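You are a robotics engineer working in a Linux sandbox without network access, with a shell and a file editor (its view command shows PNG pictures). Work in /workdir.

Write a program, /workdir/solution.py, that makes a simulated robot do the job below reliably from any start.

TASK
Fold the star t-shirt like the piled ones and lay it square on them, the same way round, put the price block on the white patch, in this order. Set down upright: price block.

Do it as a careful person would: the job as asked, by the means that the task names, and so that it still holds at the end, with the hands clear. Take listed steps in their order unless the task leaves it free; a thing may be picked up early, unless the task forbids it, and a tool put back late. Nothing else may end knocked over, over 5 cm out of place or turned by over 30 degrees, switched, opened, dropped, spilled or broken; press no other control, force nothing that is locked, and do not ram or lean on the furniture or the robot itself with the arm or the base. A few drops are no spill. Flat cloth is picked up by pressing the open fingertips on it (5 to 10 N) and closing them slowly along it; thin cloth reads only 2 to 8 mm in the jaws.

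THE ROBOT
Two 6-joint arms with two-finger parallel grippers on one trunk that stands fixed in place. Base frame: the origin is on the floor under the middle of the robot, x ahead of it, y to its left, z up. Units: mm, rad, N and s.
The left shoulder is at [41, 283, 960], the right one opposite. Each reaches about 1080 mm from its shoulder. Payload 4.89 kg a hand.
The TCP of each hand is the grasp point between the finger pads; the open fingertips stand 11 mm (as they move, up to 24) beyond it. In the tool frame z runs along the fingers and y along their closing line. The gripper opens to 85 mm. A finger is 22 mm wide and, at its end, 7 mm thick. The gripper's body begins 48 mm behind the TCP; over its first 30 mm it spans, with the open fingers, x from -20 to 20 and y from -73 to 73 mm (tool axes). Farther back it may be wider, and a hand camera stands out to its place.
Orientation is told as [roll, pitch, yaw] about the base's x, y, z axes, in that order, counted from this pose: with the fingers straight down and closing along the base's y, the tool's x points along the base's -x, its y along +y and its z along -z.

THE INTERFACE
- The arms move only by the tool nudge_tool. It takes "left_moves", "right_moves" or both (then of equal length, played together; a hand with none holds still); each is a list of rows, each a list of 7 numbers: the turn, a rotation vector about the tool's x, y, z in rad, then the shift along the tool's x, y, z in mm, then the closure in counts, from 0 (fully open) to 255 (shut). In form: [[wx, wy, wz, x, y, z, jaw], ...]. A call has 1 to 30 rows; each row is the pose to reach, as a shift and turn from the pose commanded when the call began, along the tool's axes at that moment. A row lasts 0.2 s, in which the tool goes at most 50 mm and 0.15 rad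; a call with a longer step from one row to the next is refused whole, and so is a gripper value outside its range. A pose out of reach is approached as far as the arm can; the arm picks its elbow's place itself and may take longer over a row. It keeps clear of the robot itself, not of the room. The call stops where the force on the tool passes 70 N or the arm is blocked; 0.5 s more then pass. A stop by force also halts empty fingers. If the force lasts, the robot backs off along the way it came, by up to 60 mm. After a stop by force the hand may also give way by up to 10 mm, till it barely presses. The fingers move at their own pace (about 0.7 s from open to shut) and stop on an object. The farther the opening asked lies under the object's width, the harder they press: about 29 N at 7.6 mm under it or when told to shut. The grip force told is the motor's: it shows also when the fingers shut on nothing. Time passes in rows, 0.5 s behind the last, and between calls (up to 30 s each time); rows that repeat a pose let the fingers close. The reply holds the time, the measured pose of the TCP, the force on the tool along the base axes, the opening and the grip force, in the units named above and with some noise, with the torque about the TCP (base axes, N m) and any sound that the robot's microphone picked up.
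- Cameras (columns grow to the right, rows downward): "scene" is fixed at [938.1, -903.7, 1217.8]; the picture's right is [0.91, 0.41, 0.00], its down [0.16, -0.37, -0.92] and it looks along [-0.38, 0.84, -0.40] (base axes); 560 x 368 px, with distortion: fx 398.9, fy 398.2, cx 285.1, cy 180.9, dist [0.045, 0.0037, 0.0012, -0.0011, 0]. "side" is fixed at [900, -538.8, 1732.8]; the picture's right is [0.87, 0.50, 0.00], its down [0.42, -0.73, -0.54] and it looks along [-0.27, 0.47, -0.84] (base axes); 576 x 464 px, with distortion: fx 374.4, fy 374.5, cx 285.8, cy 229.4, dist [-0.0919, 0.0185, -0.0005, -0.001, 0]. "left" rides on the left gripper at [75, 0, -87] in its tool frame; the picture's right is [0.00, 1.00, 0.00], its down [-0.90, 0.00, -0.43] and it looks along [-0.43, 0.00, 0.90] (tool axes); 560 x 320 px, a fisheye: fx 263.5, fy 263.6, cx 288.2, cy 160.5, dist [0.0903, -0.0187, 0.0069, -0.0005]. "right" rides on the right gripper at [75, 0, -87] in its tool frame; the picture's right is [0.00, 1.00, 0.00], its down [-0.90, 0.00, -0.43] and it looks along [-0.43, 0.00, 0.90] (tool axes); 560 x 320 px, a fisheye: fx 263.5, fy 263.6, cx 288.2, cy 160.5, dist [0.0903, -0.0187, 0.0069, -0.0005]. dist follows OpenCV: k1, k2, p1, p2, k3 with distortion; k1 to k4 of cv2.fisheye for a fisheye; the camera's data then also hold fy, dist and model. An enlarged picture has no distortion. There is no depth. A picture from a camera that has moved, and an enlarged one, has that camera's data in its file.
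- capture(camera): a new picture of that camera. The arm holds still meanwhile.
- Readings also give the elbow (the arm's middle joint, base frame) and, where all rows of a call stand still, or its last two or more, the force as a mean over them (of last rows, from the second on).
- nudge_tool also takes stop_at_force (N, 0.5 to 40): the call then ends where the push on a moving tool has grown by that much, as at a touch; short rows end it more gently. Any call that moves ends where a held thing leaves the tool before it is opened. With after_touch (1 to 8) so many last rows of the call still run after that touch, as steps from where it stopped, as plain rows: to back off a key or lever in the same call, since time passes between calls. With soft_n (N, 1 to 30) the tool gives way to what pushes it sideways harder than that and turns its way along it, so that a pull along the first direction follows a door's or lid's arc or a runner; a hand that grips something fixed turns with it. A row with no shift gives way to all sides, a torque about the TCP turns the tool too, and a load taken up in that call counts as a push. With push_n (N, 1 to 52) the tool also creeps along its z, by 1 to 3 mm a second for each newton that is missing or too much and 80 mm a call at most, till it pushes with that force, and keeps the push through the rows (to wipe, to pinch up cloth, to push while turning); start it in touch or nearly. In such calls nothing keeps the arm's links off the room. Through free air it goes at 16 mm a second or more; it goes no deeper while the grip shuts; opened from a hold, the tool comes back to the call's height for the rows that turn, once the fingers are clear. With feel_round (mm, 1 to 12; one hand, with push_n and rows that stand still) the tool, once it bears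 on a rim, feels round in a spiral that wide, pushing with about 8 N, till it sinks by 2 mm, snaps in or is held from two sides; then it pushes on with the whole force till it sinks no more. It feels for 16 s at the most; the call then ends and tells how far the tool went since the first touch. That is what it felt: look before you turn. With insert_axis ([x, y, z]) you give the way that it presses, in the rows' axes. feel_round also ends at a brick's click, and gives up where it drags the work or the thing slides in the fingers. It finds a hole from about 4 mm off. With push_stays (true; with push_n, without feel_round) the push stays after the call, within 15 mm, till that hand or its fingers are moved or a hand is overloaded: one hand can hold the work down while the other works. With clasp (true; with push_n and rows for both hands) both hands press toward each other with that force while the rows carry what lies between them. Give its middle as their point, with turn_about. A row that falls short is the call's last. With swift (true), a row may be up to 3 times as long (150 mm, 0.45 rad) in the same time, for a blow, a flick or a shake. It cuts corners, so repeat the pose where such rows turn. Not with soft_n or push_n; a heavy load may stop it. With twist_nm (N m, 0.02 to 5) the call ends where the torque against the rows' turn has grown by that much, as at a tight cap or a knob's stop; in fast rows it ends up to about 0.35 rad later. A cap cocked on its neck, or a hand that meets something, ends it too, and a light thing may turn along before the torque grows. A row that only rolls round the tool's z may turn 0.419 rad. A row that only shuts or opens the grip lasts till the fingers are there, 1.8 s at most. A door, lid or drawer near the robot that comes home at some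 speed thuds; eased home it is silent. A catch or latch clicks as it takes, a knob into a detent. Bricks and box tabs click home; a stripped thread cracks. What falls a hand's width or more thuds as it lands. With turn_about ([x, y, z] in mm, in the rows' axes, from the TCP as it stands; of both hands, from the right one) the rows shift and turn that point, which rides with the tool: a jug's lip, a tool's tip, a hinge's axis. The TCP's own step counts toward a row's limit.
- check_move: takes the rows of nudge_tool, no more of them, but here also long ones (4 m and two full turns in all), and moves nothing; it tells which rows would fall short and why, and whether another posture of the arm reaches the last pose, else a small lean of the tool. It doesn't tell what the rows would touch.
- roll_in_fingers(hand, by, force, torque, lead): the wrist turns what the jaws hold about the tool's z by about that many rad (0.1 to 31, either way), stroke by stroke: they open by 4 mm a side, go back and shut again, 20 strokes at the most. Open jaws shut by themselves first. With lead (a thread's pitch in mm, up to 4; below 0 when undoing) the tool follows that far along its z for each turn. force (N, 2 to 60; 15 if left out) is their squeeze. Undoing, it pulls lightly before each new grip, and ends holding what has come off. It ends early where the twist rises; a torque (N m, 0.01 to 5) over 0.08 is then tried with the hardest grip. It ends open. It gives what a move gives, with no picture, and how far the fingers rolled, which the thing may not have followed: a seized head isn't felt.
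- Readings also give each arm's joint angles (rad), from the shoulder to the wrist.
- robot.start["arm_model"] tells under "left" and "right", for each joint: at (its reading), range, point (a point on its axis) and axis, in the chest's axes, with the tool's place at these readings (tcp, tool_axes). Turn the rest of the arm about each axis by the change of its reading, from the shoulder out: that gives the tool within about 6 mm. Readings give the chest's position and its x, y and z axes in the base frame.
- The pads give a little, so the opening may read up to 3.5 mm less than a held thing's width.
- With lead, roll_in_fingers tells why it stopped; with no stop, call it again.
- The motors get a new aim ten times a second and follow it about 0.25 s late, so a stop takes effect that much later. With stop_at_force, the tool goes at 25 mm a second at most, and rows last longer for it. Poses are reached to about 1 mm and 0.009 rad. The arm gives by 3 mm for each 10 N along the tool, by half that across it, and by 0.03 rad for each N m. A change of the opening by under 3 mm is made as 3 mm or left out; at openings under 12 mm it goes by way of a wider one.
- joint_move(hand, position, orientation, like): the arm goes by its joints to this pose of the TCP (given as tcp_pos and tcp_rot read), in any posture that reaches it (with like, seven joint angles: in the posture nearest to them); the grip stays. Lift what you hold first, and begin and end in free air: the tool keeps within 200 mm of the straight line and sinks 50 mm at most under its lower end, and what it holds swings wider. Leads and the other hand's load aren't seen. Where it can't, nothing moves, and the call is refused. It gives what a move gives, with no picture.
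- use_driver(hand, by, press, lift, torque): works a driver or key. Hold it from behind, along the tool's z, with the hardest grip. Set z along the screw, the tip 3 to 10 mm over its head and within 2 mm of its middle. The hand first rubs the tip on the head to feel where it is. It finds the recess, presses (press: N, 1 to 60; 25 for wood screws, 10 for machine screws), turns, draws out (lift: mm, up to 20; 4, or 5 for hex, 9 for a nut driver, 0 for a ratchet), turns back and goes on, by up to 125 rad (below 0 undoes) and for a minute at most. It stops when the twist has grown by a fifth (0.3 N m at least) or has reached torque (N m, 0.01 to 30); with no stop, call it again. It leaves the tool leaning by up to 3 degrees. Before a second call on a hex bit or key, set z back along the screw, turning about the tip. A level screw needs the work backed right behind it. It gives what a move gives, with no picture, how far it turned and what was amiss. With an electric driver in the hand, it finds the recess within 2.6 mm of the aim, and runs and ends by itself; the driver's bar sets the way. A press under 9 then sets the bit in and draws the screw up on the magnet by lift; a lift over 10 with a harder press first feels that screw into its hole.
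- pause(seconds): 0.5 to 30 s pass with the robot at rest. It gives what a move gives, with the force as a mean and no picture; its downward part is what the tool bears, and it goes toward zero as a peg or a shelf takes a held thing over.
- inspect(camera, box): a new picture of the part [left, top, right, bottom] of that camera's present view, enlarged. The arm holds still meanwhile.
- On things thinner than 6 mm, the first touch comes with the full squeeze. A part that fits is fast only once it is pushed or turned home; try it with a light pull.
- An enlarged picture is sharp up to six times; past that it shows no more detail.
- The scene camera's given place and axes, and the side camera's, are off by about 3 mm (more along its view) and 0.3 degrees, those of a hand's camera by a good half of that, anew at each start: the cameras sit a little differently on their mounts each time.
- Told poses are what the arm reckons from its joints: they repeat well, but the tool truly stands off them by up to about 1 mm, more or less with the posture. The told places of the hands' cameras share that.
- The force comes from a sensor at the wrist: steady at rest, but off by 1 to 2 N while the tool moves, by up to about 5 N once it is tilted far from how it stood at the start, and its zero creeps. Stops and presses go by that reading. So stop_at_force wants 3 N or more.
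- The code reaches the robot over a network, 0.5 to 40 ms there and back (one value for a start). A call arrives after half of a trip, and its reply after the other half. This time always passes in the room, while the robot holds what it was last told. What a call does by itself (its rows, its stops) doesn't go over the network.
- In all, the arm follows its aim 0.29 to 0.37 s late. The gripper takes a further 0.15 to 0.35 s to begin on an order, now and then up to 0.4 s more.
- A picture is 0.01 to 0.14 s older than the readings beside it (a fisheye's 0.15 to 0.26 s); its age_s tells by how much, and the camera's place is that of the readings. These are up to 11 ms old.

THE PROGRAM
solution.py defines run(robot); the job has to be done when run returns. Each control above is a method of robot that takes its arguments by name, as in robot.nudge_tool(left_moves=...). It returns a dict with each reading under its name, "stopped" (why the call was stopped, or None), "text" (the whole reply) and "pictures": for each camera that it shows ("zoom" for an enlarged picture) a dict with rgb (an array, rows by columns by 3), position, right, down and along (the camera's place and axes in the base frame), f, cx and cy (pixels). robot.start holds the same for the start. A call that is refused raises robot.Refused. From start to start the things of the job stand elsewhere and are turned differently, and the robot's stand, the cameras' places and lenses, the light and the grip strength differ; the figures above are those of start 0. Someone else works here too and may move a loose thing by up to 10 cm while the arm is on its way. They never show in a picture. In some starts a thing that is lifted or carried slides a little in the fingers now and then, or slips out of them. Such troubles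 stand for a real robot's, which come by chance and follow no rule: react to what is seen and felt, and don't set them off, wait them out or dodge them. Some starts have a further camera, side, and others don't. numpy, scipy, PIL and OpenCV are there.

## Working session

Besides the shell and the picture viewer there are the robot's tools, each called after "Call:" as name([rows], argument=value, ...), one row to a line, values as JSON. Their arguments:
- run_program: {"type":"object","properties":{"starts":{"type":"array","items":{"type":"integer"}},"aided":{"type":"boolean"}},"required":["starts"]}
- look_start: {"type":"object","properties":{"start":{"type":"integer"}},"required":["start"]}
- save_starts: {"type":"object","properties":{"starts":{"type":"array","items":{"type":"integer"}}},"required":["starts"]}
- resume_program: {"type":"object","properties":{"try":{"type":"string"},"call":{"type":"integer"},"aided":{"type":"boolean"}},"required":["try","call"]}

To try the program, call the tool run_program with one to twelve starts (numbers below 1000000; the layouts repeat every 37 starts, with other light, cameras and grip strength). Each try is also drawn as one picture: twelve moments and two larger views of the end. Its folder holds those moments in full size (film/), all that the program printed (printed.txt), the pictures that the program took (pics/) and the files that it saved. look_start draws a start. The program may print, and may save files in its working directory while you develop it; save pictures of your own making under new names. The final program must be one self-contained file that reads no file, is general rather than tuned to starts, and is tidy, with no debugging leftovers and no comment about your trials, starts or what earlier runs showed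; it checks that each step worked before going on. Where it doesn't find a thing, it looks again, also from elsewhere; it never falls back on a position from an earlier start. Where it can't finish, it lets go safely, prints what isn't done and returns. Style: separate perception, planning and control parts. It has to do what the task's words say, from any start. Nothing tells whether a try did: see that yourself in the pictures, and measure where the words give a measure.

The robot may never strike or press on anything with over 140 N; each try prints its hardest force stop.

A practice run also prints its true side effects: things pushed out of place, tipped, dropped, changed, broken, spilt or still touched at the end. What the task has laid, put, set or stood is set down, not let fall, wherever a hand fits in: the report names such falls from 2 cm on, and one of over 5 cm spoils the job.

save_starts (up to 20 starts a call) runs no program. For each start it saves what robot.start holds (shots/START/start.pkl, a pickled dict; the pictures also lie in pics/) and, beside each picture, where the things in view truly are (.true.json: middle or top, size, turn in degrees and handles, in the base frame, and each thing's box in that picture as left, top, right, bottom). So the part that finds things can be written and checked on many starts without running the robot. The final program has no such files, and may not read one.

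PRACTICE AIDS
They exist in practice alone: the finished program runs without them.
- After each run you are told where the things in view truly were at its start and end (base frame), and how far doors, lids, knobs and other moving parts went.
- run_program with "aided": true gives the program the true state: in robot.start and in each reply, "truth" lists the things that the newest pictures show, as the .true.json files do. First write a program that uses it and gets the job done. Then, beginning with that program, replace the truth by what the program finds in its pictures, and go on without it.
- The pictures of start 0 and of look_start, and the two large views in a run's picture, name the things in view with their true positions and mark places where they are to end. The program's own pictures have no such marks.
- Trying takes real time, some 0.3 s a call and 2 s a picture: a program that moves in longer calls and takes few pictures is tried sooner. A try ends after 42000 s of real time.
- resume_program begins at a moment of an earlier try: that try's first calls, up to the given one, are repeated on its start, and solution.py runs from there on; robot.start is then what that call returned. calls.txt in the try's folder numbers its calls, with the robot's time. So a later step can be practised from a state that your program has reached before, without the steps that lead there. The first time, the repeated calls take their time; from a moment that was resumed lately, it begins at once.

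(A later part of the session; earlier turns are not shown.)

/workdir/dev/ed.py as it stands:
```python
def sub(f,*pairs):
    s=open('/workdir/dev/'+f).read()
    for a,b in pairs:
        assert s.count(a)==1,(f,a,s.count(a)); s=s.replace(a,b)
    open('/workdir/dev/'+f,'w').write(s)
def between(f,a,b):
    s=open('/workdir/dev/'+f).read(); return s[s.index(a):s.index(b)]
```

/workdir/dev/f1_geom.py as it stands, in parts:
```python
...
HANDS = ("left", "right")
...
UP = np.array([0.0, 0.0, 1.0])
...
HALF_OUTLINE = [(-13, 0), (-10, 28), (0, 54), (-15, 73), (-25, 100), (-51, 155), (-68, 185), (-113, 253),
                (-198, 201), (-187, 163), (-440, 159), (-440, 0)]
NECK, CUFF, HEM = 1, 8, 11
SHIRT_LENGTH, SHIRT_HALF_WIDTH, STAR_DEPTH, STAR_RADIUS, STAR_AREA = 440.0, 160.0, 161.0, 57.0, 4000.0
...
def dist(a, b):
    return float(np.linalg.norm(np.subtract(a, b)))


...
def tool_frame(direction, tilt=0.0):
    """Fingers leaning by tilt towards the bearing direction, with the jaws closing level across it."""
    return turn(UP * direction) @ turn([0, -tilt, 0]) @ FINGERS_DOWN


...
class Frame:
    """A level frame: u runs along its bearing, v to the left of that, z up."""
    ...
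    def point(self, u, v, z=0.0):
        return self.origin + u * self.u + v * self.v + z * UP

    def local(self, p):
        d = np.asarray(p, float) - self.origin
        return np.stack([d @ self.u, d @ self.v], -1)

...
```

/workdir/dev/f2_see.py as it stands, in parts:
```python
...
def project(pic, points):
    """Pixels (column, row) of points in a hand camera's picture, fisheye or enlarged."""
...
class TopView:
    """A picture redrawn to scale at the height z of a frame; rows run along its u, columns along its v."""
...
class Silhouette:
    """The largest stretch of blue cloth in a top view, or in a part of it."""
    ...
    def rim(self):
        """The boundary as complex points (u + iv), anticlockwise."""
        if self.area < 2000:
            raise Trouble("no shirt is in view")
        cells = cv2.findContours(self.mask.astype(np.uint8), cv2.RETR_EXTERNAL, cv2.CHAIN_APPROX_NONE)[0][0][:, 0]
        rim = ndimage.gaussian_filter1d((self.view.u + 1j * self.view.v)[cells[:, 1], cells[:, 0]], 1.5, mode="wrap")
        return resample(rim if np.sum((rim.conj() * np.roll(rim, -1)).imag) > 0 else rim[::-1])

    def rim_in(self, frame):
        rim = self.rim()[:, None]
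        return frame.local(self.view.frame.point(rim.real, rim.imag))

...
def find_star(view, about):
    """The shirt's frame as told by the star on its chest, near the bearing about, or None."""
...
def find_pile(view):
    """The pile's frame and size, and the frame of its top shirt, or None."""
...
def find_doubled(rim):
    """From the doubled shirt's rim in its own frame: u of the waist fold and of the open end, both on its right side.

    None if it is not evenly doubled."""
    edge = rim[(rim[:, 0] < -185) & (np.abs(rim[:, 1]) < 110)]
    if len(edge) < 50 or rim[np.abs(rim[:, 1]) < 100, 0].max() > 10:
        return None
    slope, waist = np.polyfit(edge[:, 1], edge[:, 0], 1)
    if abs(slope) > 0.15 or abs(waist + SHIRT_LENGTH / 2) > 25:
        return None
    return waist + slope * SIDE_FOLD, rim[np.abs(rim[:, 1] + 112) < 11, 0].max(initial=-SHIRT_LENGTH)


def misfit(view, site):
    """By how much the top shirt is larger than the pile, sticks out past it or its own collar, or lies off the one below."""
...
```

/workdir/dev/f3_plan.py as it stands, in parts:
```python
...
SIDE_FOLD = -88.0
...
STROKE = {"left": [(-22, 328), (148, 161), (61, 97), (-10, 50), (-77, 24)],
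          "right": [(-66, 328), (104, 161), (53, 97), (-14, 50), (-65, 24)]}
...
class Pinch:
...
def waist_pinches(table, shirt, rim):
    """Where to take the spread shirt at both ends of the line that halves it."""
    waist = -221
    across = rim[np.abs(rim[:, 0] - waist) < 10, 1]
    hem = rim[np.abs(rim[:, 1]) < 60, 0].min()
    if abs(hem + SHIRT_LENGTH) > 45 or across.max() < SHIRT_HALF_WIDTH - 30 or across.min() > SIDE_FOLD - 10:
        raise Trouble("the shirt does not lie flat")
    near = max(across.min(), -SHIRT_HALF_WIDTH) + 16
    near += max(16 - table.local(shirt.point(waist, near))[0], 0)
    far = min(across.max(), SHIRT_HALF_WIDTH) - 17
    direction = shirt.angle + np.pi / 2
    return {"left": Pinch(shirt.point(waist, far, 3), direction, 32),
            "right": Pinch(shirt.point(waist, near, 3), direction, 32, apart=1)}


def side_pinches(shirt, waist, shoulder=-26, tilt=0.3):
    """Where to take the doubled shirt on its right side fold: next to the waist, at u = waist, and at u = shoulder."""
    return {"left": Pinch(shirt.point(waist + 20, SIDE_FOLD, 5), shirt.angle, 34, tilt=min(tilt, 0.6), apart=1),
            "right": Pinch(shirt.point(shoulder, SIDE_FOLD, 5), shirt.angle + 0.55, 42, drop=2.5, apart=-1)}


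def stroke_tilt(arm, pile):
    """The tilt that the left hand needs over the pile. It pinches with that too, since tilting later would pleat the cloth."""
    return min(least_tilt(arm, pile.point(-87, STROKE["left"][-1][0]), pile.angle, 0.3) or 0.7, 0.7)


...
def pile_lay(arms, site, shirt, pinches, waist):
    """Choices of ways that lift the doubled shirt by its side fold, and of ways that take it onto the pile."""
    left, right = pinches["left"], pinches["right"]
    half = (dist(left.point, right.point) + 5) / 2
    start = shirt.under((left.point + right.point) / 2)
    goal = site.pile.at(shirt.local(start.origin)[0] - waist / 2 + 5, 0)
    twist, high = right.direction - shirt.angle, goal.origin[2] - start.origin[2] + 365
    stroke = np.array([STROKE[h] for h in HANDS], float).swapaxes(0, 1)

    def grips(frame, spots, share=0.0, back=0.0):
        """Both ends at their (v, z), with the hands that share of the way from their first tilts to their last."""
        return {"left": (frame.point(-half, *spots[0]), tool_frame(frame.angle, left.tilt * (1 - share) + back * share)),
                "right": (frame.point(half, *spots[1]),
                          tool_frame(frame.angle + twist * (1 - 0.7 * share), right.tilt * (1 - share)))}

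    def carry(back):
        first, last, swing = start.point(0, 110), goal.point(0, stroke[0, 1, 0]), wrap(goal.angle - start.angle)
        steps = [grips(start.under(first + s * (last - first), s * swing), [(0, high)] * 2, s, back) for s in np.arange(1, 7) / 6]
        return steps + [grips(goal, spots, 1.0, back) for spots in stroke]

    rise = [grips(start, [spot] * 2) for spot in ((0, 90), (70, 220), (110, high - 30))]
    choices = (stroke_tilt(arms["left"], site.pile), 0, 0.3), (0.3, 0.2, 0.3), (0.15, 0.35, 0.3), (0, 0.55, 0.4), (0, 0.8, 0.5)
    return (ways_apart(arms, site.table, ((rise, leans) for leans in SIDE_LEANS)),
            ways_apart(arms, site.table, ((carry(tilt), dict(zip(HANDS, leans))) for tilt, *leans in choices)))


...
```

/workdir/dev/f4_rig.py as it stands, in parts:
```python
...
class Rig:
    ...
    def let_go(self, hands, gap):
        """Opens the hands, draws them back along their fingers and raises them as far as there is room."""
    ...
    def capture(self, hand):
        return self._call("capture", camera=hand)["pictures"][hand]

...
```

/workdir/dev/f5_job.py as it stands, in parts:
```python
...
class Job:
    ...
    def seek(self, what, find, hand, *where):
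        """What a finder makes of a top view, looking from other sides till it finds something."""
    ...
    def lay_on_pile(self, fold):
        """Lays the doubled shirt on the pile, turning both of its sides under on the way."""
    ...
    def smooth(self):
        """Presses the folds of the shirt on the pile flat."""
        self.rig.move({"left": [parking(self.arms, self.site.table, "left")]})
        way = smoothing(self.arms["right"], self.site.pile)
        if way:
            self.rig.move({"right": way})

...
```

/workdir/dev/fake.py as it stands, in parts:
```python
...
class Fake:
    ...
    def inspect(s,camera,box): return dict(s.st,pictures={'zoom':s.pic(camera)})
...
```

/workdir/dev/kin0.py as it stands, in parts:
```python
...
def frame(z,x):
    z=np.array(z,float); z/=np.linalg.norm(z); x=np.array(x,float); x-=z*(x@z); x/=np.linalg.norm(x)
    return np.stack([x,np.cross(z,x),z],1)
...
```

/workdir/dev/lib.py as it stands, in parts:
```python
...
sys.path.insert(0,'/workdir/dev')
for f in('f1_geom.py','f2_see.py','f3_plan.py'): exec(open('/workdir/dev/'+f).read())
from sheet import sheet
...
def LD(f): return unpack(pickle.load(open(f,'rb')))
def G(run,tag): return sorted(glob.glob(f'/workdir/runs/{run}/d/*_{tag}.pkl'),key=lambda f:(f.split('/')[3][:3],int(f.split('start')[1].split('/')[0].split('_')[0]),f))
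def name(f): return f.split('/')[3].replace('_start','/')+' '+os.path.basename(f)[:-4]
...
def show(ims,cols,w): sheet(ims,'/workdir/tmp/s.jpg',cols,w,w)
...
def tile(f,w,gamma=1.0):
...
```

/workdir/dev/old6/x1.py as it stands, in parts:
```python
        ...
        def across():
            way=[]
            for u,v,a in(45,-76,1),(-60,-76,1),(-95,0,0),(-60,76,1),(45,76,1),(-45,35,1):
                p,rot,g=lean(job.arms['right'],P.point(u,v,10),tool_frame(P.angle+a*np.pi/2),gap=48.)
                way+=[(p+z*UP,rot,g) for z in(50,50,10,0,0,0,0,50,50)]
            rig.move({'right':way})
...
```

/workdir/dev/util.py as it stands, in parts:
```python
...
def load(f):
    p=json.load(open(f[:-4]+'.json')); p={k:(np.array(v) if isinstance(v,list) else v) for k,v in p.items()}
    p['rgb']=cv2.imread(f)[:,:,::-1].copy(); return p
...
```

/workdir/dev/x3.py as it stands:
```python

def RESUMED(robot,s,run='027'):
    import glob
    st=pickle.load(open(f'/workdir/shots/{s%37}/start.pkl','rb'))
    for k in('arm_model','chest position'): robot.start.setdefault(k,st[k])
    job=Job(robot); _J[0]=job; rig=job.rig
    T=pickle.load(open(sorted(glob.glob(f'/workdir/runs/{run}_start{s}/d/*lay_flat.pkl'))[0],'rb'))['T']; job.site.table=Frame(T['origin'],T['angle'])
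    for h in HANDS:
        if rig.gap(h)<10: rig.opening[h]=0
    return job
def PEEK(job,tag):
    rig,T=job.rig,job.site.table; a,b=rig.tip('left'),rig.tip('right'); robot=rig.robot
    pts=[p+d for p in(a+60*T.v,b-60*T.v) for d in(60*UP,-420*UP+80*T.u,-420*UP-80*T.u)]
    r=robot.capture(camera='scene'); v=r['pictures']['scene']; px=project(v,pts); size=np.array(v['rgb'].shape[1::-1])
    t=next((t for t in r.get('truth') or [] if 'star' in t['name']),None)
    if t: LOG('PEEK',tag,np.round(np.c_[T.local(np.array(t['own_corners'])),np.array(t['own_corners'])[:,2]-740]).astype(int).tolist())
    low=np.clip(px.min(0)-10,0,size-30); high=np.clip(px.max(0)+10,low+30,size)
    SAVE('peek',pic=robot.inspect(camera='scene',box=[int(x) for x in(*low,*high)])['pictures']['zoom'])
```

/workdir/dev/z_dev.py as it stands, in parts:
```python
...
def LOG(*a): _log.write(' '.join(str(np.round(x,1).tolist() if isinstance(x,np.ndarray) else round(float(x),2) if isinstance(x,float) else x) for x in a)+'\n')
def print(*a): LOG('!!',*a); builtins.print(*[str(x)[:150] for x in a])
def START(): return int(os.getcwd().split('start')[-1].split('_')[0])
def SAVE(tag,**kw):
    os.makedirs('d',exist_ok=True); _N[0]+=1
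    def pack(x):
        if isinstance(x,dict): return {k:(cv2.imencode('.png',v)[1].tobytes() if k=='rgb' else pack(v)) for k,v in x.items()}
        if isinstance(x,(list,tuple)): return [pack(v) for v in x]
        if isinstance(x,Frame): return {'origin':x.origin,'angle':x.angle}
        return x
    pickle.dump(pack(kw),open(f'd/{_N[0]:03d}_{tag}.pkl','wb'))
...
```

```bash
cd /workdir/dev; python3 - <<'E'
from ed import *
sub('f3_plan.py',
('''    hem = rim[np.abs(rim[:, 1]) < 60, 0].min()
    if abs(hem + SHIRT_LENGTH) > 45 or across.max() < SHIRT_HALF_WIDTH - 30 or across.min() > SIDE_FOLD - 10:
''','''    hem_off = abs(rim[np.abs(rim[:, 1]) < 60, 0].min() + SHIRT_LENGTH)
    corner_off = np.linalg.norm(rim - HALF_OUTLINE[HEM - 1], axis=1).min()
    if max(hem_off, corner_off) > 47 or across.max() < SHIRT_HALF_WIDTH - 30 or across.min() > SIDE_FOLD - 10:
'''))
sub('f2_see.py',("rim[np.abs(rim[:, 1]) < 100, 0].max() > 10:","rim[np.abs(rim[:, 1]) < 100, 0].max() > 8:"))
E
mkdir -p old10; cp f?_*.py old10/
cd ..; sed -n '/== lay_on_pile/,/PILED truth/p' runs/032_start3629/log.txt | cut -c1-150; grep -n "" runs/032_start3629/calls.txt | sed -n 100,125p | cut -d: -f2 | tr '\n' ';'; python3 - <<'E'
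import sys; sys.path.insert(0,'/workdir/dev')
from lib import *
for f in G('032_*','end'): print(name(f),np.round(LD(f)['pic']['position']))
E
```

```text
== lay_on_pile
   t=165.2 r=2631 n=7 l:[598, 363, 978] F[-0.2, -0.4, 0.1] gap 85.1 r:[800, -217, 1108] F[0.2, -0.1, -0.6] gap 84.8  
   truth [[342, 256], [51, 281], [40, 327], [373, 361], [178, 248]] 0.49 top 34.0
seek the pile [([820, -217, 787], 5.9), [215.0, 178.0], ([937, -203, 787], 5.9)]
   t=168.3 r=2634 n=11 l:[708, 64, 1195] F[0.0, -0.9, 0.6] gap 85.1 r:[602, -297, 982] F[0.6, -0.2, -0.2] gap 84.8  
   truth [[342, 256], [51, 281], [40, 327], [373, 361], [178, 248]] 0.49 top 34.0
seek the star [([777, -45, 740], -90.5), '']
half waist [-224.0, -21.6] top -3.22 end -21.6 b -184.41 210.27
   t=171.5 r=2638 n=12 l:[691, 226, 928] F[-1.0, -1.7, 0.1] gap 34.4  
   t=174.7 r=2641 n=8 l:[690, 171, 835] F[-1.4, -2.5, 0.5] gap 34.4 r:[689, -13, 837] F[0.8, -0.2, -0.1] gap 42.4  
   t=176.9 r=2692 n=3 l:[690, 171, 768] F[-2.8, -3.6, 9.5] gap 34.7 r:[690, -12, 766] F[0.4, -0.3, 1.0] gap 42.4  
   t=180.3 r=2834 n=9 l:[691, 172, 769] F[-2.7, -1.3, 11.1] gap 4.5 r:[690, -12, 766] F[2.6, 1.4, 8.7] gap 5.6  
   t=182.0 r=2904 n=5 l:[690, 172, 789] F[-1.1, -2.6, 0.2] gap 4.5 r:[688, -13, 786] F[0.9, 0.8, -0.5] gap 4.5  
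pinch True {'left': 0.6, 'right': 0.0}
tilts {'left': 0.6, 'right': 0.15}
   t=185.1 r=3030 n=12 l:[800, 172, 1138] F[-1.7, -3.9, -0.2] gap 4.5 r:[797, -17, 1140] F[0.6, 1.6, 0.0] gap 4.5  
tilts {'left': 0.7, 'right': 0.3}
   t=190.4 r=3221 n=22 l:[721, -292, 1161] F[3.5, -0.1, -0.1] gap 4.0 r:[909, -281, 1169] F[-0.6, 0.0, 0.4] gap 4.5  
   t=193.3 r=3332 n=11 l:[701, -82, 961] F[4.2, -0.4, -0.3] gap 4.0 r:[896, -111, 965] F[-2.2, 0.0, 0.1] gap 4.5  
   t=196.0 r=3463 n=10 l:[725, -305, 824] F[2.2, 0.9, 1.3] gap 4.0 r:[913, -281, 830] F[-0.3, 0.0, -0.1] gap 4.5  
   check left hand would fall short: row 7 (row 7: the arm would meet the other arm; short by 7.0 mm and 0.0 rad; no clear posture reaches the last po
   t=198.3 r=3557 n=5 l:[703, -308, 850] F[1.5, 0.4, -0.5] gap 25.9 r:[913, -291, 863] F[0.7, -0.3, -0.2] gap 26.4  
   t=199.8 r=3565 n=4 r:[913, -290, 961] F[0.2, -0.6, -0.1] gap 26.4  
   check left hand would fall short: row 3 (row 3: the arm would meet the other arm; short by 7.0 mm and 0.0 rad; no clear posture reaches the last po
== smooth
   t=203.5 r=3568 n=15 l:[595, 360, 978] F[-0.7, -0.6, 0.1] gap 84.8  
   t=210.2 r=3708 n=30 r:[728, -227, 868] F[0.9, -0.2, -0.5] gap 29.1  
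   t=216.9 r=3808 n=30 r:[823, -158, 822] F[0.4, -0.5, 10.8] gap 30.1  
   t=220.2 r=3891 n=13 r:[873, -152, 867] F[0.8, -0.1, -1.0] gap 29.1  
   t=222.5 r=3893 n=8 l:[596, 360, 978] F[-0.5, -0.8, -0.3] gap 84.8 r:[799, -217, 1130] F[0.7, 0.2, -0.5] gap 85.1  
PILED 9.79 star [1.3, -0.6] 0.4 rim [-112.0, -98.0] [106.5, 89.4]
PILED truth [[-114, 38], [-104, -86], [81, -103], [107, 80]] None top 39.22 neck [101.6, 10.8] own [[86, -23], [78, -93], [10, 11], [43, -28]] pile [(
100 159.4 s check_move;101 162.9 s nudge_tool;102 162.9 s capture;103 163.0 s inspect;104 163.2 s check_move;105 165.2 s nudge_tool;106 165.3 s capture;107 165.3 s inspect;108 165.4 s check_move;109 168.3 s nudge_tool;110 168.3 s capture;111 168.3 s inspect;112 171.5 s nudge_tool;113 171.5 s check_move;114 174.7 s nudge_tool;115 176.9 s nudge_tool;116 180.3 s nudge_tool;117 182.0 s nudge_tool;118 182.1 s check_move;119 185.1 s nudge_tool;120 185.3 s check_move;121 190.4 s nudge_tool;122 193.3 s nudge_tool;123 196.0 s nudge_tool;124 196.0 s check_move;125 198.3 s nudge_tool;032/3626 022_end [1127. -828. 1169.]
032/3628 017_end [1062. -803. 1305.]
032/3629 018_end [ 896. 1251. 1199.]
032/3635 017_end [ 943. -923. 1200.]
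032/3637 019_end [ -22.  827. 1192.]
032/3640 018_end [  52.  691. 1100.]
032/3643 019_end [ 161. -733. 1155.]
032/3646 018_end [ 161.  791. 1172.]
032/3647 018_end [1009. -885. 1323.]
032/3659 023_end [ 117. -707. 1297.]
```

Call:
save_starts(starts=[3628,3629,3635,3637,3640,3646])

```text
shots/3628: start.pkl, pics/000_scene.true.json, pics/000_right.true.json, pics/000_left.true.json, pics/000_side.true.json
shots/3629: start.pkl, pics/000_scene.true.json, pics/000_right.true.json, pics/000_left.true.json, pics/000_side.true.json
shots/3635: start.pkl, pics/000_scene.true.json, pics/000_right.true.json, pics/000_left.true.json, pics/000_side.true.json
shots/3637: start.pkl, pics/000_scene.true.json, pics/000_right.true.json, pics/000_left.true.json, pics/000_side.true.json
shots/3640: start.pkl, pics/000_scene.true.json, pics/000_right.true.json, pics/000_left.true.json, pics/000_side.true.json
shots/3646: start.pkl, pics/000_scene.true.json, pics/000_right.true.json, pics/000_left.true.json, pics/000_side.true.json
```

```bash
cd /workdir; for s in 3628 3629 3635 3637 3640 3646; do echo $s $(ls shots/$s/pics | grep -c side.png) $(python3 -c "
import json,os
f='shots/$s/pics/000_side.json'
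print(json.load(open(f))['position'] if os.path.exists(f) else '')") $(sed -n '/== lay_on_pile/,/PILED truth/p' runs/032_start$s/log.txt | grep -A1 "^tilts" | tail -2 | cut -c1-40); done
```

```text
3628 1 [964.6, 490.3, 1741.7] tilts {'left': 0.45, 'right': 0.3} t=169.9 r=2844 n=24 l:[716, -270, 116
3629 1 [1089.1, -596.8, 1590.8] tilts {'left': 0.7, 'right': 0.3} t=190.4 r=3221 n=22 l:[721, -292, 116
3635 1 [937.2, 686.0, 1405.3] tilts {'left': 0.45, 'right': 0.3} t=174.5 r=3198 n=24 l:[631, -386, 116
3637 1 [1023.6, -414.9, 1667.8] tilts {'left': 0.3, 'right': 0.3} t=216.7 r=3833 n=24 l:[641, -239, 117
3640 1 [1072.2, -542.7, 1707.1] tilts {'left': 0.7, 'right': 0.42} t=197.0 r=2995 n=23 l:[822, -222, 115
3646 1 [1016.4, -595.8, 1682.3] tilts {'left': 0.73, 'right': 0.31} t=190.1 r=2992 n=25 l:[766, -256, 116
```

```bash
cd /workdir; grep -E " 169.9 s| 174.5 s" runs/032_start3628/calls.txt runs/032_start3635/calls.txt; cat > dev/x6.py <<'E'

def EXPERIMENT():
    global _run
    def _run(robot):
        import glob
        s=START(); job=RESUMED(robot,s,RUN); rig,site,arms=job.rig,job.site,job.arms
        def ld(f):
            def un(x):
                if isinstance(x,dict):
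                    if set(x)=={'origin','angle'}: return Frame(x['origin'],x['angle'])
                    return {k:(cv2.imdecode(np.frombuffer(v,np.uint8),1) if k=='rgb' else un(v)) for k,v in x.items()}
                return x
            d=un(pickle.load(open(f,'rb'))); m=np.array([-20,20]); return TopView(d['pic'],d['frame'],d['ur']+m,d['vr']+m,d['z'],d['step'])
        fs=sorted(glob.glob(f'/workdir/runs/{RUN}_start{s}/d/*lay_on_pile.pkl'))
        site.pile,site.pile_size,site.pile_shirt=find_pile(ld(fs[0])); P=site.pile
        v=ld(fs[-1]); shirt=find_star(v,site.table.angle-np.pi/2); waist,end=find_doubled(Silhouette(v).rim_in(shirt))
        pinches=side_pinches(shirt,waist,np.clip(end-10,-65,-26),stroke_tilt(arms['left'],P))
        def snap(tag,z=(0,40)):
            r=robot.capture(camera='side'); pic=r['pictures']['side']; px=project(pic,[P.point(a,b,c) for a in(-150,150) for b in(-130,150) for c in z]); size=np.array(pic['rgb'].shape[1::-1])
            low=np.clip(px.min(0),0,size-30); high=np.clip(px.max(0),low+30,size)
            t=next((t for t in r.get('truth') or [] if 'star' in t['name']),None)
            SAVE(tag,pic=robot.inspect(camera='side',box=[int(x) for x in(*low,*high)])['pictures']['zoom'],frame=P,ur=(-130,130),vr=(-130,130),z=20,step=1)
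            if t:
                C=P.local(np.array(t['corners'])); LOG('RES',tag,[np.round(C[np.argmax(C@k)]).astype(int).tolist() for k in((-1,1),(1,1),(-1,-1),(1,-1))],'neck',P.local(t['neck']).round(),'top',round(t['top_z']-P.origin[2]),np.round(P.local(np.array(t['own_corners']))).astype(int).tolist())
        prev=None
        for name,(l,r) in VARIANTS.items():
            STROKE.update(left=l,right=r)
            ways=next(pile_lay(arms,site,shirt,pinches,waist)[1])
            if prev: rig.carry({h:[(w[5][0]-40*P.v-190*UP,w[5][1]),(w[5][0]-70*P.v,w[5][1]),w[5]] for h,w in ways.items()},rest=5)
            else: rig.carry({h:[w[5]] for h,w in ways.items()},rest=1)
            rig.carry({h:w[6:8] for h,w in ways.items()},150,rest=1)
            if MID: snap('mid'+name,(0,170))
            rig.carry({h:w[8:] for h,w in ways.items()},150); snap(name); prev=ways
        if FINISH:
            rig.let_go(HANDS,26); job.smooth(); snap('done')
            job.seek("the pile", lambda view: misfit(view, site), "right", site.pile, (-140, 140), (-120, 120), 25)
E
cat > dev/v.py <<'E'
RUN='032'; MID=True; FINISH=False
VARIANTS={
'old':([(0,328),(170,161),(68,103),(-5,52),(-73,24)],[(-37,328),(132,161),(60,103),(-13,52),(-65,24)]),
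'mix':([(0,328),(170,161),(68,103),(-5,52),(-73,24)],[(-60,328),(110,161),(53,97),(-14,50),(-65,24)]),
'now':([(-22,328),(148,161),(61,97),(-10,50),(-77,24)],[(-66,328),(104,161),(53,97),(-14,50),(-65,24)]),
'arc':([(-10,328),(130,185),(50,170),(-35,115),(-75,24)],[(-45,328),(100,185),(45,170),(-35,112),(-65,24)]),
}
E
cd dev; ./build.sh f1_geom.py f2_see.py f3_plan.py f4_rig.py f5_job.py z_dev.py x3.py x6.py v.py
```

```text
runs/032_start3628/calls.txt:110 169.9 s nudge_tool
runs/032_start3635/calls.txt:111 174.5 s nudge_tool
built
```

Call:
resume_program(try="032_start3628", call=110, aided=true)

```text
start 3628: the program ran to its end; ended at 179 s after 8 calls; force stops 0; side effects: fair tee is still touched; picture: runs/040_start3628/film.png
truly, at the start (base frame, mm): blue star t-shirt middle [855.0, 419.0, 778.0], its own corners (two of the hem, then the upper outer ends) [[791.0, 395.0, 746.0], [843.0, 414.0, 745.0], [914.0, 341.0, 745.0], [771.0, 475.0, 749.0]], the middle of its top edge [940.0, 446.0, 745.0], 21% lying open; price block middle [712.0, -428.0, 755.0], turned 123.0 degrees; white patch top [654.0, -197.0, 748.0], turned -92.0 degrees; folded blue t-shirt middle [826.0, -209.0, 779.0], turned -91.0 degrees; black stall board middle [792.0, -203.0, 744.0], turned -92.0 degrees; folded blue t-shirt middle [836.0, -207.0, 758.0], turned -94.0 degrees
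truly, at the end (base frame, mm): blue star t-shirt middle [832.0, -327.0, 995.0], its own corners (two of the hem, then the upper outer ends) [[933.0, -381.0, 879.0], [905.0, -352.0, 1093.0], [865.0, -355.0, 987.0], [873.0, -282.0, 800.0]], the middle of its top edge [942.0, -327.0, 1043.0], 13% lying open; price block middle [712.0, -428.0, 755.0], turned 123.0 degrees; white patch top [654.0, -197.0, 748.0], turned -92.0 degrees; folded blue t-shirt middle [826.0, -209.0, 779.0], turned -91.0 degrees; folded blue t-shirt middle [836.0, -207.0, 758.0], turned -94.0 degrees; black stall board middle [792.0, -203.0, 744.0], turned -92.0 degrees; tea towel middle [1104.0, -337.0, 767.0], its own corners [[1080.0, -297.0, 745.0], [1191.0, -302.0, 751.0], [1211.0, -363.0, 824.0], [1020.0, -451.0, 752.0]], 23% lying open; grey tub middle [1099.0, -320.0, 780.0], turned -90.0 degrees
 raise Trouble(f"a move ended early: {stopped or 'a pose is out of reach'}")
<run_path>.Trouble: a move ended early: a pose is out of reach
```

```bash
cd /workdir; cat > tmp/res.py <<'E'
import sys; sys.path.insert(0,'/workdir/dev')
from lib import *
ims=[]
for r in sorted(glob.glob('/workdir/runs/*'))[-int(sys.argv[1]):]:
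    print(r); os.system(f"grep -E 'RES|!!|PILED' {r}/log.txt | cut -c1-200")
    ims+=[tile(f,225) for f in sorted(glob.glob(r+'/d/*.pkl')) if 'smooth' not in f]
show(ims,8,225)
E
python3 tmp/res.py 1
```

```text
RES midold [[-111, 174], [124, 142], [-79, 67], [85, 10]] neck [118.0, 132.0] top 183 [[83, 10], [77, 110], [20, 105], [28, 33]]
RES old [[-79, 97], [120, 50], [-113, -74], [110, -57]] neck [112.0, 9.0] top 55 [[79, -8], [83, -65], [30, 25], [28, 33]]
!!  raise Trouble(f"a move ended early: {stopped or 'a pose is out of reach'}")
/workdir/runs/040_start3628
```

```bash
cd /workdir; ls -d runs/039* runs/04*; tail -12 runs/040_start3628/log.txt | cut -c1-330 | head -3; grep "t=" runs/040_start3628/log.txt | cut -c1-420
```

```text
runs/040_start3628
    if prev: rig.carry({h:[(w[5][0]-40*P.v-190*UP,w[5][1]),(w[5][0]-70*P.v,w[5][1]),w[5]] for h,w in ways.items()},rest=5)
             ~~~~~~~~~^^^^^^^^^^^^^^^^^^^^^^^^^^^^^^^^^^^^^^^^^^^^^^^^^^^^^^^^^^^^^^^^^^^^^^^^^^^^^^^^^^^^^^^^^^^^^^^^^^^^
  File "solution.py", line 959, in carry
   t=171.3 r=1112 n=2 l:[716, -240, 1173] F[2.8, 2.2, -0.5] gap 2.4 r:[898, -253, 1175] F[-2.7, -0.3, -1.3] gap 4.0  
   t=174.1 r=1141 n=11 l:[721, -36, 970] F[3.9, 0.6, -0.1] gap 2.0 r:[905, -82, 972] F[-4.2, 0.2, -1.0] gap 4.0  
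   t=176.8 r=1183 n=10 l:[720, -280, 835] F[3.1, 2.5, -0.1] gap 2.4 r:[904, -279, 836] F[-3.9, 0.9, -1.1] gap 4.0  
   t=179.2 r=1216 n=16 l:[714, -322, 1118] F[3.5, 2.5, -0.5] gap 2.4 r:[897, -340, 1138] F[-3.4, 0.9, -2.3] gap 4.0  f reach, approached as far as the arm can: row 8 (row 8: joint 3 at its end (1 is at the shoulder); short by 15.0 mm and 0.0 rad)
    if prev: rig.carry({h:[(w[5][0]-40*P.v-190*UP,w[5][1]),(w[5][0]-70*P.v,w[5][1]),w[5]] for h,w in ways.items()},rest=5)ls: cannot access 'runs/039*': No such file or directory
```

View /workdir/tmp/s.jpg

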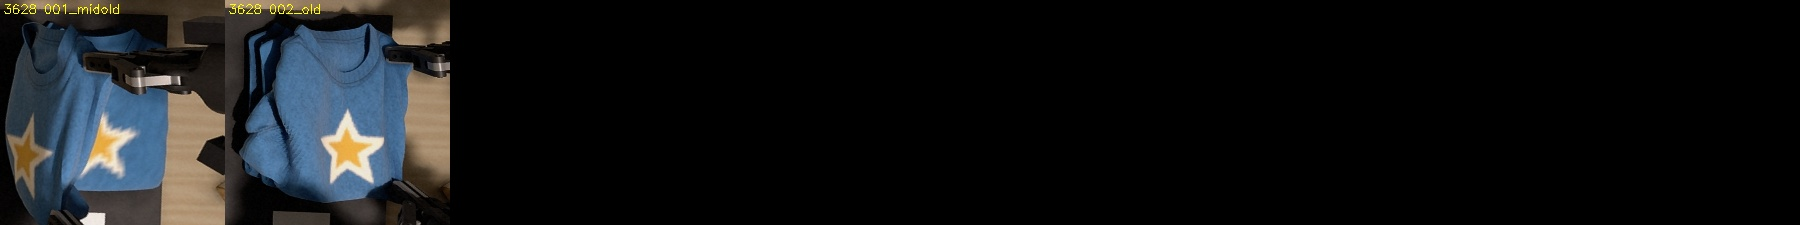

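```bash
cd /workdir/dev; python3 - <<'E'
from ed import *
sub('x6.py',("[(w[5][0]-40*P.v-190*UP,w[5][1]),(w[5][0]-70*P.v,w[5][1]),w[5]]","[(w[5][0]+20*P.v-190*UP,w[5][1]),(w[5][0]+15*UP,w[5][1]),w[5]]"),
("else: rig.carry({h:[w[5]] for h,w in ways.items()},rest=1)","else: rig.carry({h:[w[5]] for h,w in ways.items()},rest=3)"))
E
cat > v.py <<'E'
RUN='032'; MID=False; FINISH=False
VARIANTS={
'arc':([(-10,328),(130,185),(50,170),(-35,115),(-75,24)],[(-45,328),(100,185),(45,170),(-35,112),(-65,24)]),
'now':([(-22,328),(148,161),(61,97),(-10,50),(-77,24)],[(-66,328),(104,161),(53,97),(-14,50),(-65,24)]),
'old':([(0,328),(170,161),(68,103),(-5,52),(-73,24)],[(-37,328),(132,161),(60,103),(-13,52),(-65,24)]),
'mix':([(0,328),(170,161),(68,103),(-5,52),(-73,24)],[(-60,328),(110,161),(53,97),(-14,50),(-65,24)]),
'drag':([(-30,328),(205,135),(90,140),(-15,85),(-75,24)],[(-66,328),(180,135),(80,140),(-20,85),(-65,24)]),
}
E
./build.sh f1_geom.py f2_see.py f3_plan.py f4_rig.py f5_job.py z_dev.py x3.py x6.py v.py
```

```text
built
```

Call:
resume_program(try="032_start3628", call=110, aided=true)

```text
start 3628: the program ran to its end; ended at 217 s after 25 calls; force stops 0; side effects: fair tee is still touched; picture: runs/041_start3628/film.png
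truly, at the start (base frame, mm): blue star t-shirt middle [855.0, 419.0, 778.0], its own corners (two of the hem, then the upper outer ends) [[791.0, 395.0, 746.0], [843.0, 414.0, 745.0], [914.0, 341.0, 745.0], [771.0, 475.0, 749.0]], the middle of its top edge [940.0, 446.0, 745.0], 21% lying open; price block middle [712.0, -428.0, 755.0], turned 123.0 degrees; white patch top [654.0, -197.0, 748.0], turned -92.0 degrees; folded blue t-shirt middle [826.0, -209.0, 779.0], turned -91.0 degrees; black stall board middle [792.0, -203.0, 744.0], turned -92.0 degrees; folded blue t-shirt middle [836.0, -207.0, 758.0], turned -94.0 degrees
truly, at the end (base frame, mm): blue star t-shirt middle [824.0, -198.0, 804.0], its own corners (two of the hem, then the upper outer ends) [[916.0, -181.0, 791.0], [905.0, -275.0, 794.0], [856.0, -180.0, 798.0], [865.0, -206.0, 790.0]], the middle of its top edge [940.0, -201.0, 791.0], 29% lying open; price block middle [712.0, -428.0, 755.0], turned 123.0 degrees; white patch top [654.0, -197.0, 748.0], turned -92.0 degrees; folded blue t-shirt middle [826.0, -209.0, 779.0], turned -91.0 degrees; folded blue t-shirt middle [836.0, -207.0, 758.0], turned -94.0 degrees; black stall board middle [792.0, -203.0, 744.0], turned -92.0 degrees; grey tub middle [1099.0, -320.0, 780.0], turned -90.0 degrees; tea towel middle [1104.0, -337.0, 767.0], its own corners [[1080.0, -297.0, 745.0], [1191.0, -302.0, 751.0], [1211.0, -363.0, 824.0], [1020.0, -451.0, 752.0]], 23% lying open; purple dotty washi roll middle [769.0, -628.0, 747.0], turned -48.0 degrees; keeper bar middle [939.0, -653.0, 745.0], turned -90.0 degrees
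```

```bash
cd /workdir; python3 tmp/res.py 1
```

```text
RES arc [[-71, 89], [110, 65], [-86, -117], [73, -110]] neck [112.0, 3.0] top 61 [[87, -21], [78, -90], [28, -46], [29, 17]]
RES now [[-53, 95], [117, 52], [-113, -78], [111, -58]] neck [113.0, 10.0] top 54 [[81, -42], [83, -65], [27, 8], [31, 2]]
RES old [[-64, 104], [108, 73], [-110, -79], [111, -57]] neck [115.0, 11.0] top 55 [[77, -15], [84, -64], [36, 27], [29, 17]]
RES mix [[-109, 74], [108, 63], [-110, -78], [111, -58]] neck [115.0, 10.0] top 47 [[59, -37], [84, -65], [36, 27], [39, 11]]
RES drag [[-101, 72], [92, 116], [-106, -84], [111, -59]] neck [120.0, 8.0] top 46 [[95, 27], [86, -67], [35, 28], [44, 2]]
/workdir/runs/041_start3628
```

View /workdir/tmp/s.jpg

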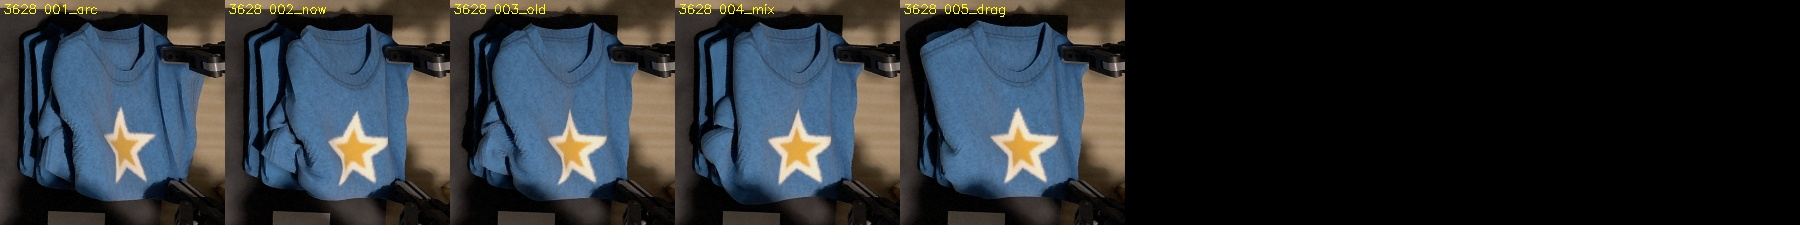

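```bash
cd /workdir/dev; python3 - <<'E'
from ed import *
sub('f3_plan.py',('''        return {"left": (frame.point(-half, *spots[0]), tool_frame(frame.angle, left.tilt * (1 - share) + back * share)),
                "right": (frame.point(half, *spots[1]),''','''        half = np.sqrt(span**2 - dist(*spots)**2) / 2
        return {"left": (frame.point(-half, *spots[0]), tool_frame(frame.angle, left.tilt * (1 - share) + back * share)),
                "right": (frame.point(half, *spots[1]),'''),("half = (dist(left.point, right.point) + 5) / 2","span = dist(left.point, right.point) + 6"))
E
cat > v.py <<'E'
RUN='032'; MID=False; FINISH=False
VARIANTS={
'd1':([(-10,328),(215,150),(90,150),(-15,85),(-75,24)],[(-66,328),(150,150),(70,135),(-20,85),(-65,24)]),
'd2':([(-10,328),(230,135),(100,150),(-15,85),(-75,24)],[(-80,328),(160,135),(70,130),(-20,85),(-65,24)]),
'd3':([(-22,328),(190,150),(80,135),(-10,75),(-75,24)],[(-66,328),(145,150),(65,125),(-15,75),(-65,24)]),
'd4':([(-22,328),(215,165),(80,125),(-10,70),(-75,24)],[(-66,328),(165,150),(60,105),(-15,60),(-65,24)]),
'now':([(-22,328),(148,161),(61,97),(-10,50),(-77,24)],[(-66,328),(104,161),(53,97),(-14,50),(-65,24)]),
}
E
./build.sh f1_geom.py f2_see.py f3_plan.py f4_rig.py f5_job.py z_dev.py x3.py x6.py v.py
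```

```text
built
```

Call:
resume_program(try="032_start3628", call=110, aided=true)

```text
start 3628: the program ran to its end; ended at 219 s after 25 calls; force stops 0; side effects: fair tee is still touched; picture: runs/042_start3628/film.png
truly, at the start (base frame, mm): blue star t-shirt middle [855.0, 419.0, 778.0], its own corners (two of the hem, then the upper outer ends) [[791.0, 395.0, 746.0], [843.0, 414.0, 745.0], [914.0, 341.0, 745.0], [771.0, 475.0, 749.0]], the middle of its top edge [940.0, 446.0, 745.0], 21% lying open; price block middle [712.0, -428.0, 755.0], turned 123.0 degrees; white patch top [654.0, -197.0, 748.0], turned -92.0 degrees; folded blue t-shirt middle [826.0, -209.0, 779.0], turned -91.0 degrees; black stall board middle [792.0, -203.0, 744.0], turned -92.0 degrees; folded blue t-shirt middle [836.0, -207.0, 758.0], turned -94.0 degrees
truly, at the end (base frame, mm): blue star t-shirt middle [824.0, -209.0, 808.0], its own corners (two of the hem, then the upper outer ends) [[915.0, -237.0, 791.0], [904.0, -274.0, 793.0], [858.0, -181.0, 818.0], [847.0, -223.0, 790.0]], the middle of its top edge [937.0, -198.0, 795.0], 25% lying open; price block middle [712.0, -428.0, 755.0], turned 123.0 degrees; white patch top [654.0, -197.0, 748.0], turned -92.0 degrees; folded blue t-shirt middle [826.0, -209.0, 779.0], turned -91.0 degrees; folded blue t-shirt middle [836.0, -207.0, 758.0], turned -94.0 degrees; black stall board middle [792.0, -203.0, 744.0], turned -92.0 degrees; grey tub middle [1099.0, -320.0, 780.0], turned -90.0 degrees; tea towel middle [1104.0, -337.0, 767.0], its own corners [[1080.0, -297.0, 745.0], [1191.0, -302.0, 751.0], [1211.0, -363.0, 824.0], [1020.0, -451.0, 752.0]], 23% lying open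; purple dotty washi roll middle [769.0, -628.0, 747.0], turned -48.0 degrees; keeper bar middle [939.0, -653.0, 745.0], turned -90.0 degrees
```

```bash
cd /workdir; python3 tmp/res.py 1
```

```text
RES d1 [[-96, 115], [106, 115], [-113, -77], [110, -58]] neck [116.0, 9.0] top 46 [[88, 112], [85, -72], [23, 14], [20, 66]]
RES d2 [[-96, 117], [111, 108], [-109, -80], [111, -58]] neck [118.0, 10.0] top 46 [[92, 98], [85, -71], [30, 18], [25, 59]]
RES d3 [[-90, 80], [119, 88], [-110, -80], [109, -59]] neck [118.0, 9.0] top 47 [[99, 12], [85, -66], [35, 29], [25, -11]]
RES d4 [[-94, 124], [103, 117], [-110, -80], [111, -58]] neck [117.0, 12.0] top 46 [[84, 95], [84, -65], [36, 33], [5, 84]]
RES now [[-98, 58], [116, 69], [-112, -80], [111, -58]] neck [116.0, 11.0] top 47 [[94, -29], [84, -66], [37, 27], [26, -15]]
/workdir/runs/042_start3628
```

View /workdir/tmp/s.jpg

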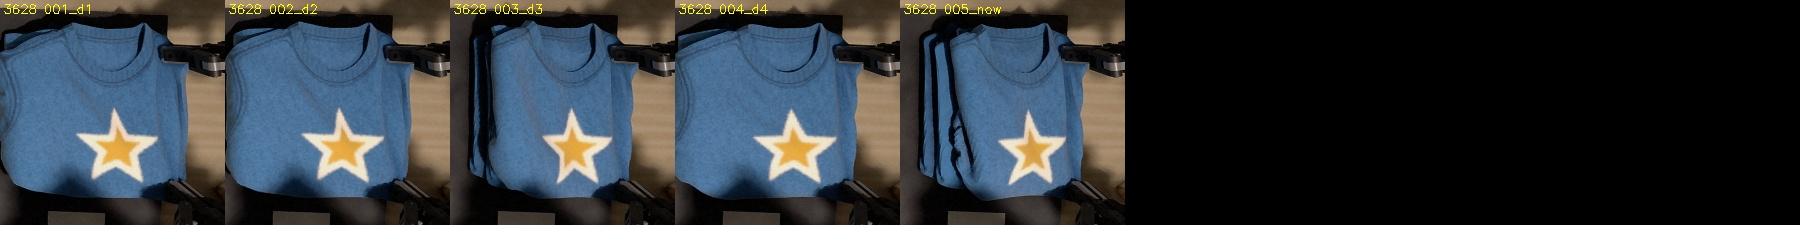

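```bash
cd /workdir/dev; cat > v.py <<'E'
RUN='032'; MID=False; FINISH=False
def V(a,b,z=150,a0=-22,b0=-66,m=(135,125)): return ([(a0,328),(a,z),(80,m[0]),(-10,75),(-75,24)],[(b0,328),(b,z),(65,m[1]),(-15,75),(-65,24)])
VARIANTS={'190':V(190,145),'172':V(172,130),'155':V(155,115,155),'180r':V(180,140,150,-40,-80),'180hi':V(180,135,172),'165lo':V(165,125,130)}
E
./build.sh f1_geom.py f2_see.py f3_plan.py f4_rig.py f5_job.py z_dev.py x3.py x6.py v.py
```

```text
built
```

Call:
resume_program(try="032_start3628", call=110, aided=true)

```text
start 3628: the program ran to its end; ended at 228 s after 30 calls; force stops 0; side effects: fair tee is still touched; picture: runs/043_start3628/film.png
truly, at the start (base frame, mm): blue star t-shirt middle [855.0, 419.0, 778.0], its own corners (two of the hem, then the upper outer ends) [[791.0, 395.0, 746.0], [843.0, 414.0, 745.0], [914.0, 341.0, 745.0], [771.0, 475.0, 749.0]], the middle of its top edge [940.0, 446.0, 745.0], 21% lying open; price block middle [712.0, -428.0, 755.0], turned 123.0 degrees; white patch top [654.0, -197.0, 748.0], turned -92.0 degrees; folded blue t-shirt middle [826.0, -209.0, 779.0], turned -91.0 degrees; black stall board middle [792.0, -203.0, 744.0], turned -92.0 degrees; folded blue t-shirt middle [836.0, -207.0, 758.0], turned -94.0 degrees
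truly, at the end (base frame, mm): blue star t-shirt middle [825.0, -207.0, 806.0], its own corners (two of the hem, then the upper outer ends) [[914.0, -237.0, 791.0], [904.0, -274.0, 793.0], [859.0, -179.0, 812.0], [858.0, -223.0, 791.0]], the middle of its top edge [940.0, -200.0, 794.0], 25% lying open; price block middle [712.0, -428.0, 755.0], turned 123.0 degrees; white patch top [654.0, -197.0, 748.0], turned -92.0 degrees; folded blue t-shirt middle [826.0, -209.0, 779.0], turned -91.0 degrees; folded blue t-shirt middle [836.0, -207.0, 758.0], turned -94.0 degrees; black stall board middle [792.0, -203.0, 744.0], turned -92.0 degrees; grey tub middle [1099.0, -320.0, 780.0], turned -90.0 degrees; tea towel middle [1104.0, -337.0, 767.0], its own corners [[1080.0, -297.0, 745.0], [1191.0, -302.0, 751.0], [1211.0, -363.0, 824.0], [1020.0, -451.0, 752.0]], 23% lying open; purple dotty washi roll middle [769.0, -628.0, 747.0], turned -48.0 degrees; keeper bar middle [939.0, -653.0, 745.0], turned -90.0 degrees
```

Call:
resume_program(try="032_start3635", call=111, aided=true)

```text
start 3635: the program ran to its end; ended at 177 s after 2 calls; force stops 0; side effects: fair tee is still touched; picture: runs/044_start3635/film.png
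truly, at the start (base frame, mm): blue star t-shirt middle [674.0, 296.0, 778.0], its own corners (two of the hem, then the upper outer ends) [[607.0, 311.0, 746.0], [662.0, 299.0, 745.0], [681.0, 199.0, 745.0], [634.0, 389.0, 749.0]], the middle of its top edge [760.0, 273.0, 745.0], 21% lying open; price block middle [586.0, -537.0, 755.0], turned 58.0 degrees; white patch top [558.0, -324.0, 748.0], turned -92.0 degrees; white tub middle [667.0, 295.0, 780.0], turned -103.0 degrees; folded blue t-shirt middle [730.0, -335.0, 779.0], turned -91.0 degrees; black stall board middle [695.0, -329.0, 744.0], turned -92.0 degrees; folded blue t-shirt middle [740.0, -332.0, 758.0], turned -93.0 degrees
truly, at the end (base frame, mm): blue star t-shirt middle [723.0, -398.0, 1033.0], its own corners (two of the hem, then the upper outer ends) [[813.0, -412.0, 884.0], [828.0, -425.0, 1120.0], [735.0, -422.0, 1028.0], [734.0, -360.0, 823.0]], the middle of its top edge [833.0, -385.0, 1063.0], 11% lying open; price block middle [586.0, -537.0, 755.0], turned 58.0 degrees; white patch top [558.0, -324.0, 748.0], turned -92.0 degrees; folded blue t-shirt middle [730.0, -335.0, 779.0], turned -91.0 degrees; folded blue t-shirt middle [740.0, -332.0, 758.0], turned -93.0 degrees; black stall board middle [695.0, -329.0, 744.0], turned -92.0 degrees; tea towel middle [1004.0, -437.0, 767.0], its own corners [[980.0, -397.0, 745.0], [1091.0, -402.0, 751.0], [1111.0, -463.0, 824.0], [920.0, -551.0, 752.0]], 23% lying open; grey tub middle [999.0, -420.0, 780.0], turned -90.0 degrees
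 raise Trouble(f"a move ended early: {stopped or 'a pose is out of reach'}")
<run_path>.Trouble: a move ended early: a pose is out of reach
```

```bash
cd /workdir; sed -i 's/show(ims,8,225)/show(ims,int(sys.argv[2]) if len(sys.argv)>2 else 8,225)/' tmp/res.py; python3 tmp/res.py 2 6
```

```text
RES 190 [[-98, 55], [104, 84], [-113, -76], [111, -58]] neck [112.0, 10.0] top 56 [[93, -14], [84, -66], [27, 22], [24, 4]]
RES 172 [[-90, 69], [105, 86], [-113, -76], [111, -57]] neck [115.0, 10.0] top 51 [[91, -24], [84, -67], [36, 26], [35, -9]]
RES 155 [[-89, 69], [103, 88], [-110, -80], [109, -59]] neck [115.0, 10.0] top 50 [[92, -29], [84, -66], [37, 28], [35, -9]]
RES 180r [[-90, 69], [108, 88], [-110, -80], [111, -59]] neck [118.0, 9.0] top 45 [[99, -17], [84, -67], [37, 29], [35, -15]]
RES 180hi [[-93, 76], [105, 95], [-110, -79], [111, -59]] neck [119.0, 8.0] top 46 [[95, -2], [84, -67], [36, 28], [32, -3]]
RES 165lo [[-92, 63], [109, 84], [-113, -77], [111, -58]] neck [119.0, 9.0] top 46 [[93, -29], [84, -66], [38, 29], [37, -15]]
!!  raise Trouble(f"a move ended early: {stopped or 'a pose is out of reach'}")
/workdir/runs/043_start3628
/workdir/runs/044_start3635
```

View /workdir/tmp/s.jpg

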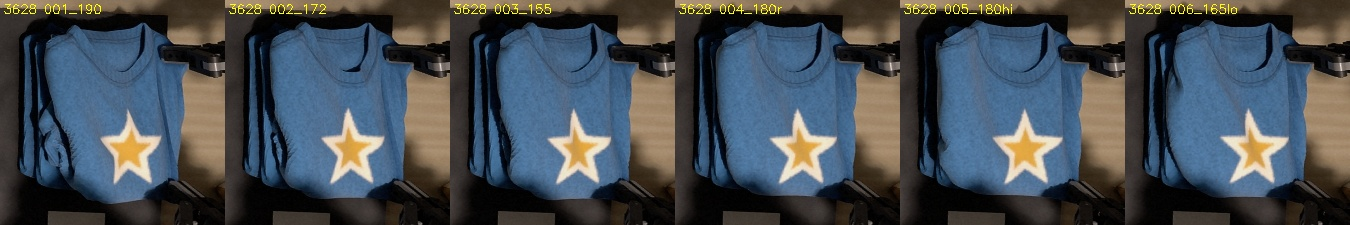

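```bash
cd /workdir; grep "t=" runs/044_start3635/log.txt | cut -c1-420 | head -3; ls runs/032_start3635/d; sed -n '/== lay_on_pile/,/PILED truth/p' runs/032_start3635/log.txt | grep -E "seek|tilts|n=2[0-9]|check" | cut -c1-160
```

```text
   t=175.9 r=1114 n=7 l:[629, -388, 1166] F[4.4, 2.5, 0.2] gap 3.5 r:[819, -405, 1174] F[-0.8, 0.9, -0.3] gap 3.1  and out of reach, approached as far as the arm can: row 2 (row 2: the arm would meet the other arm; short by 2.0 mm and 0.087 rad)
   t=176.8 r=1124 n=14 l:[629, -388, 1166] F[4.5, 2.3, -0.1] gap 3.5 r:[819, -405, 1162] F[-0.8, 0.4, -0.2] gap 3.1  and out of reach, approached as far as the arm can: row 1 (row 1: the arm would meet the other arm; short by 17.0 mm and 0.122 rad)
    rig.carry({h:w[6:8] for h,w in ways.items()},150,rest=1)
001_board.pkl
002_survey.pkl
003_survey.pkl
004_survey.pkl
005_survey.pkl
006_survey.pkl
007_make_room.pkl
008_pick_up.pkl
009_hang.pkl
010_hang.pkl
011_lay_flat.pkl
012_double_up.pkl
013_lay_on_pile.pkl
014_lay_on_pile.pkl
015_smooth.pkl
016_piled.pkl
017_end.pkl
018_return_tub.pkl
019_return_tub.pkl
020_place_block.pkl
021_place_block.pkl
022_place_block.pkl
023_place_block.pkl
seek the pile [([729, -331, 787], 0.0), [219.0, 181.0], ([844, -330, 787], 0.0)]
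seek the star [([675, -99, 740], -92.7), '']
tilts {'left': 0.6, 'right': 0.0}
   check left hand would fall short: row 13, 14, 15, 16, 17, 18, 19, 20 (row 13: the arm would meet the other arm; short by 23.0 mm and 0.14 rad; another postur
tilts {'left': 0.45, 'right': 0.3}
   t=174.5 r=3198 n=24 l:[631, -386, 1166] F[5.1, 2.6, 0.6] gap 3.5 r:[819, -405, 1173] F[-0.7, 1.1, -0.4] gap 3.1  
```

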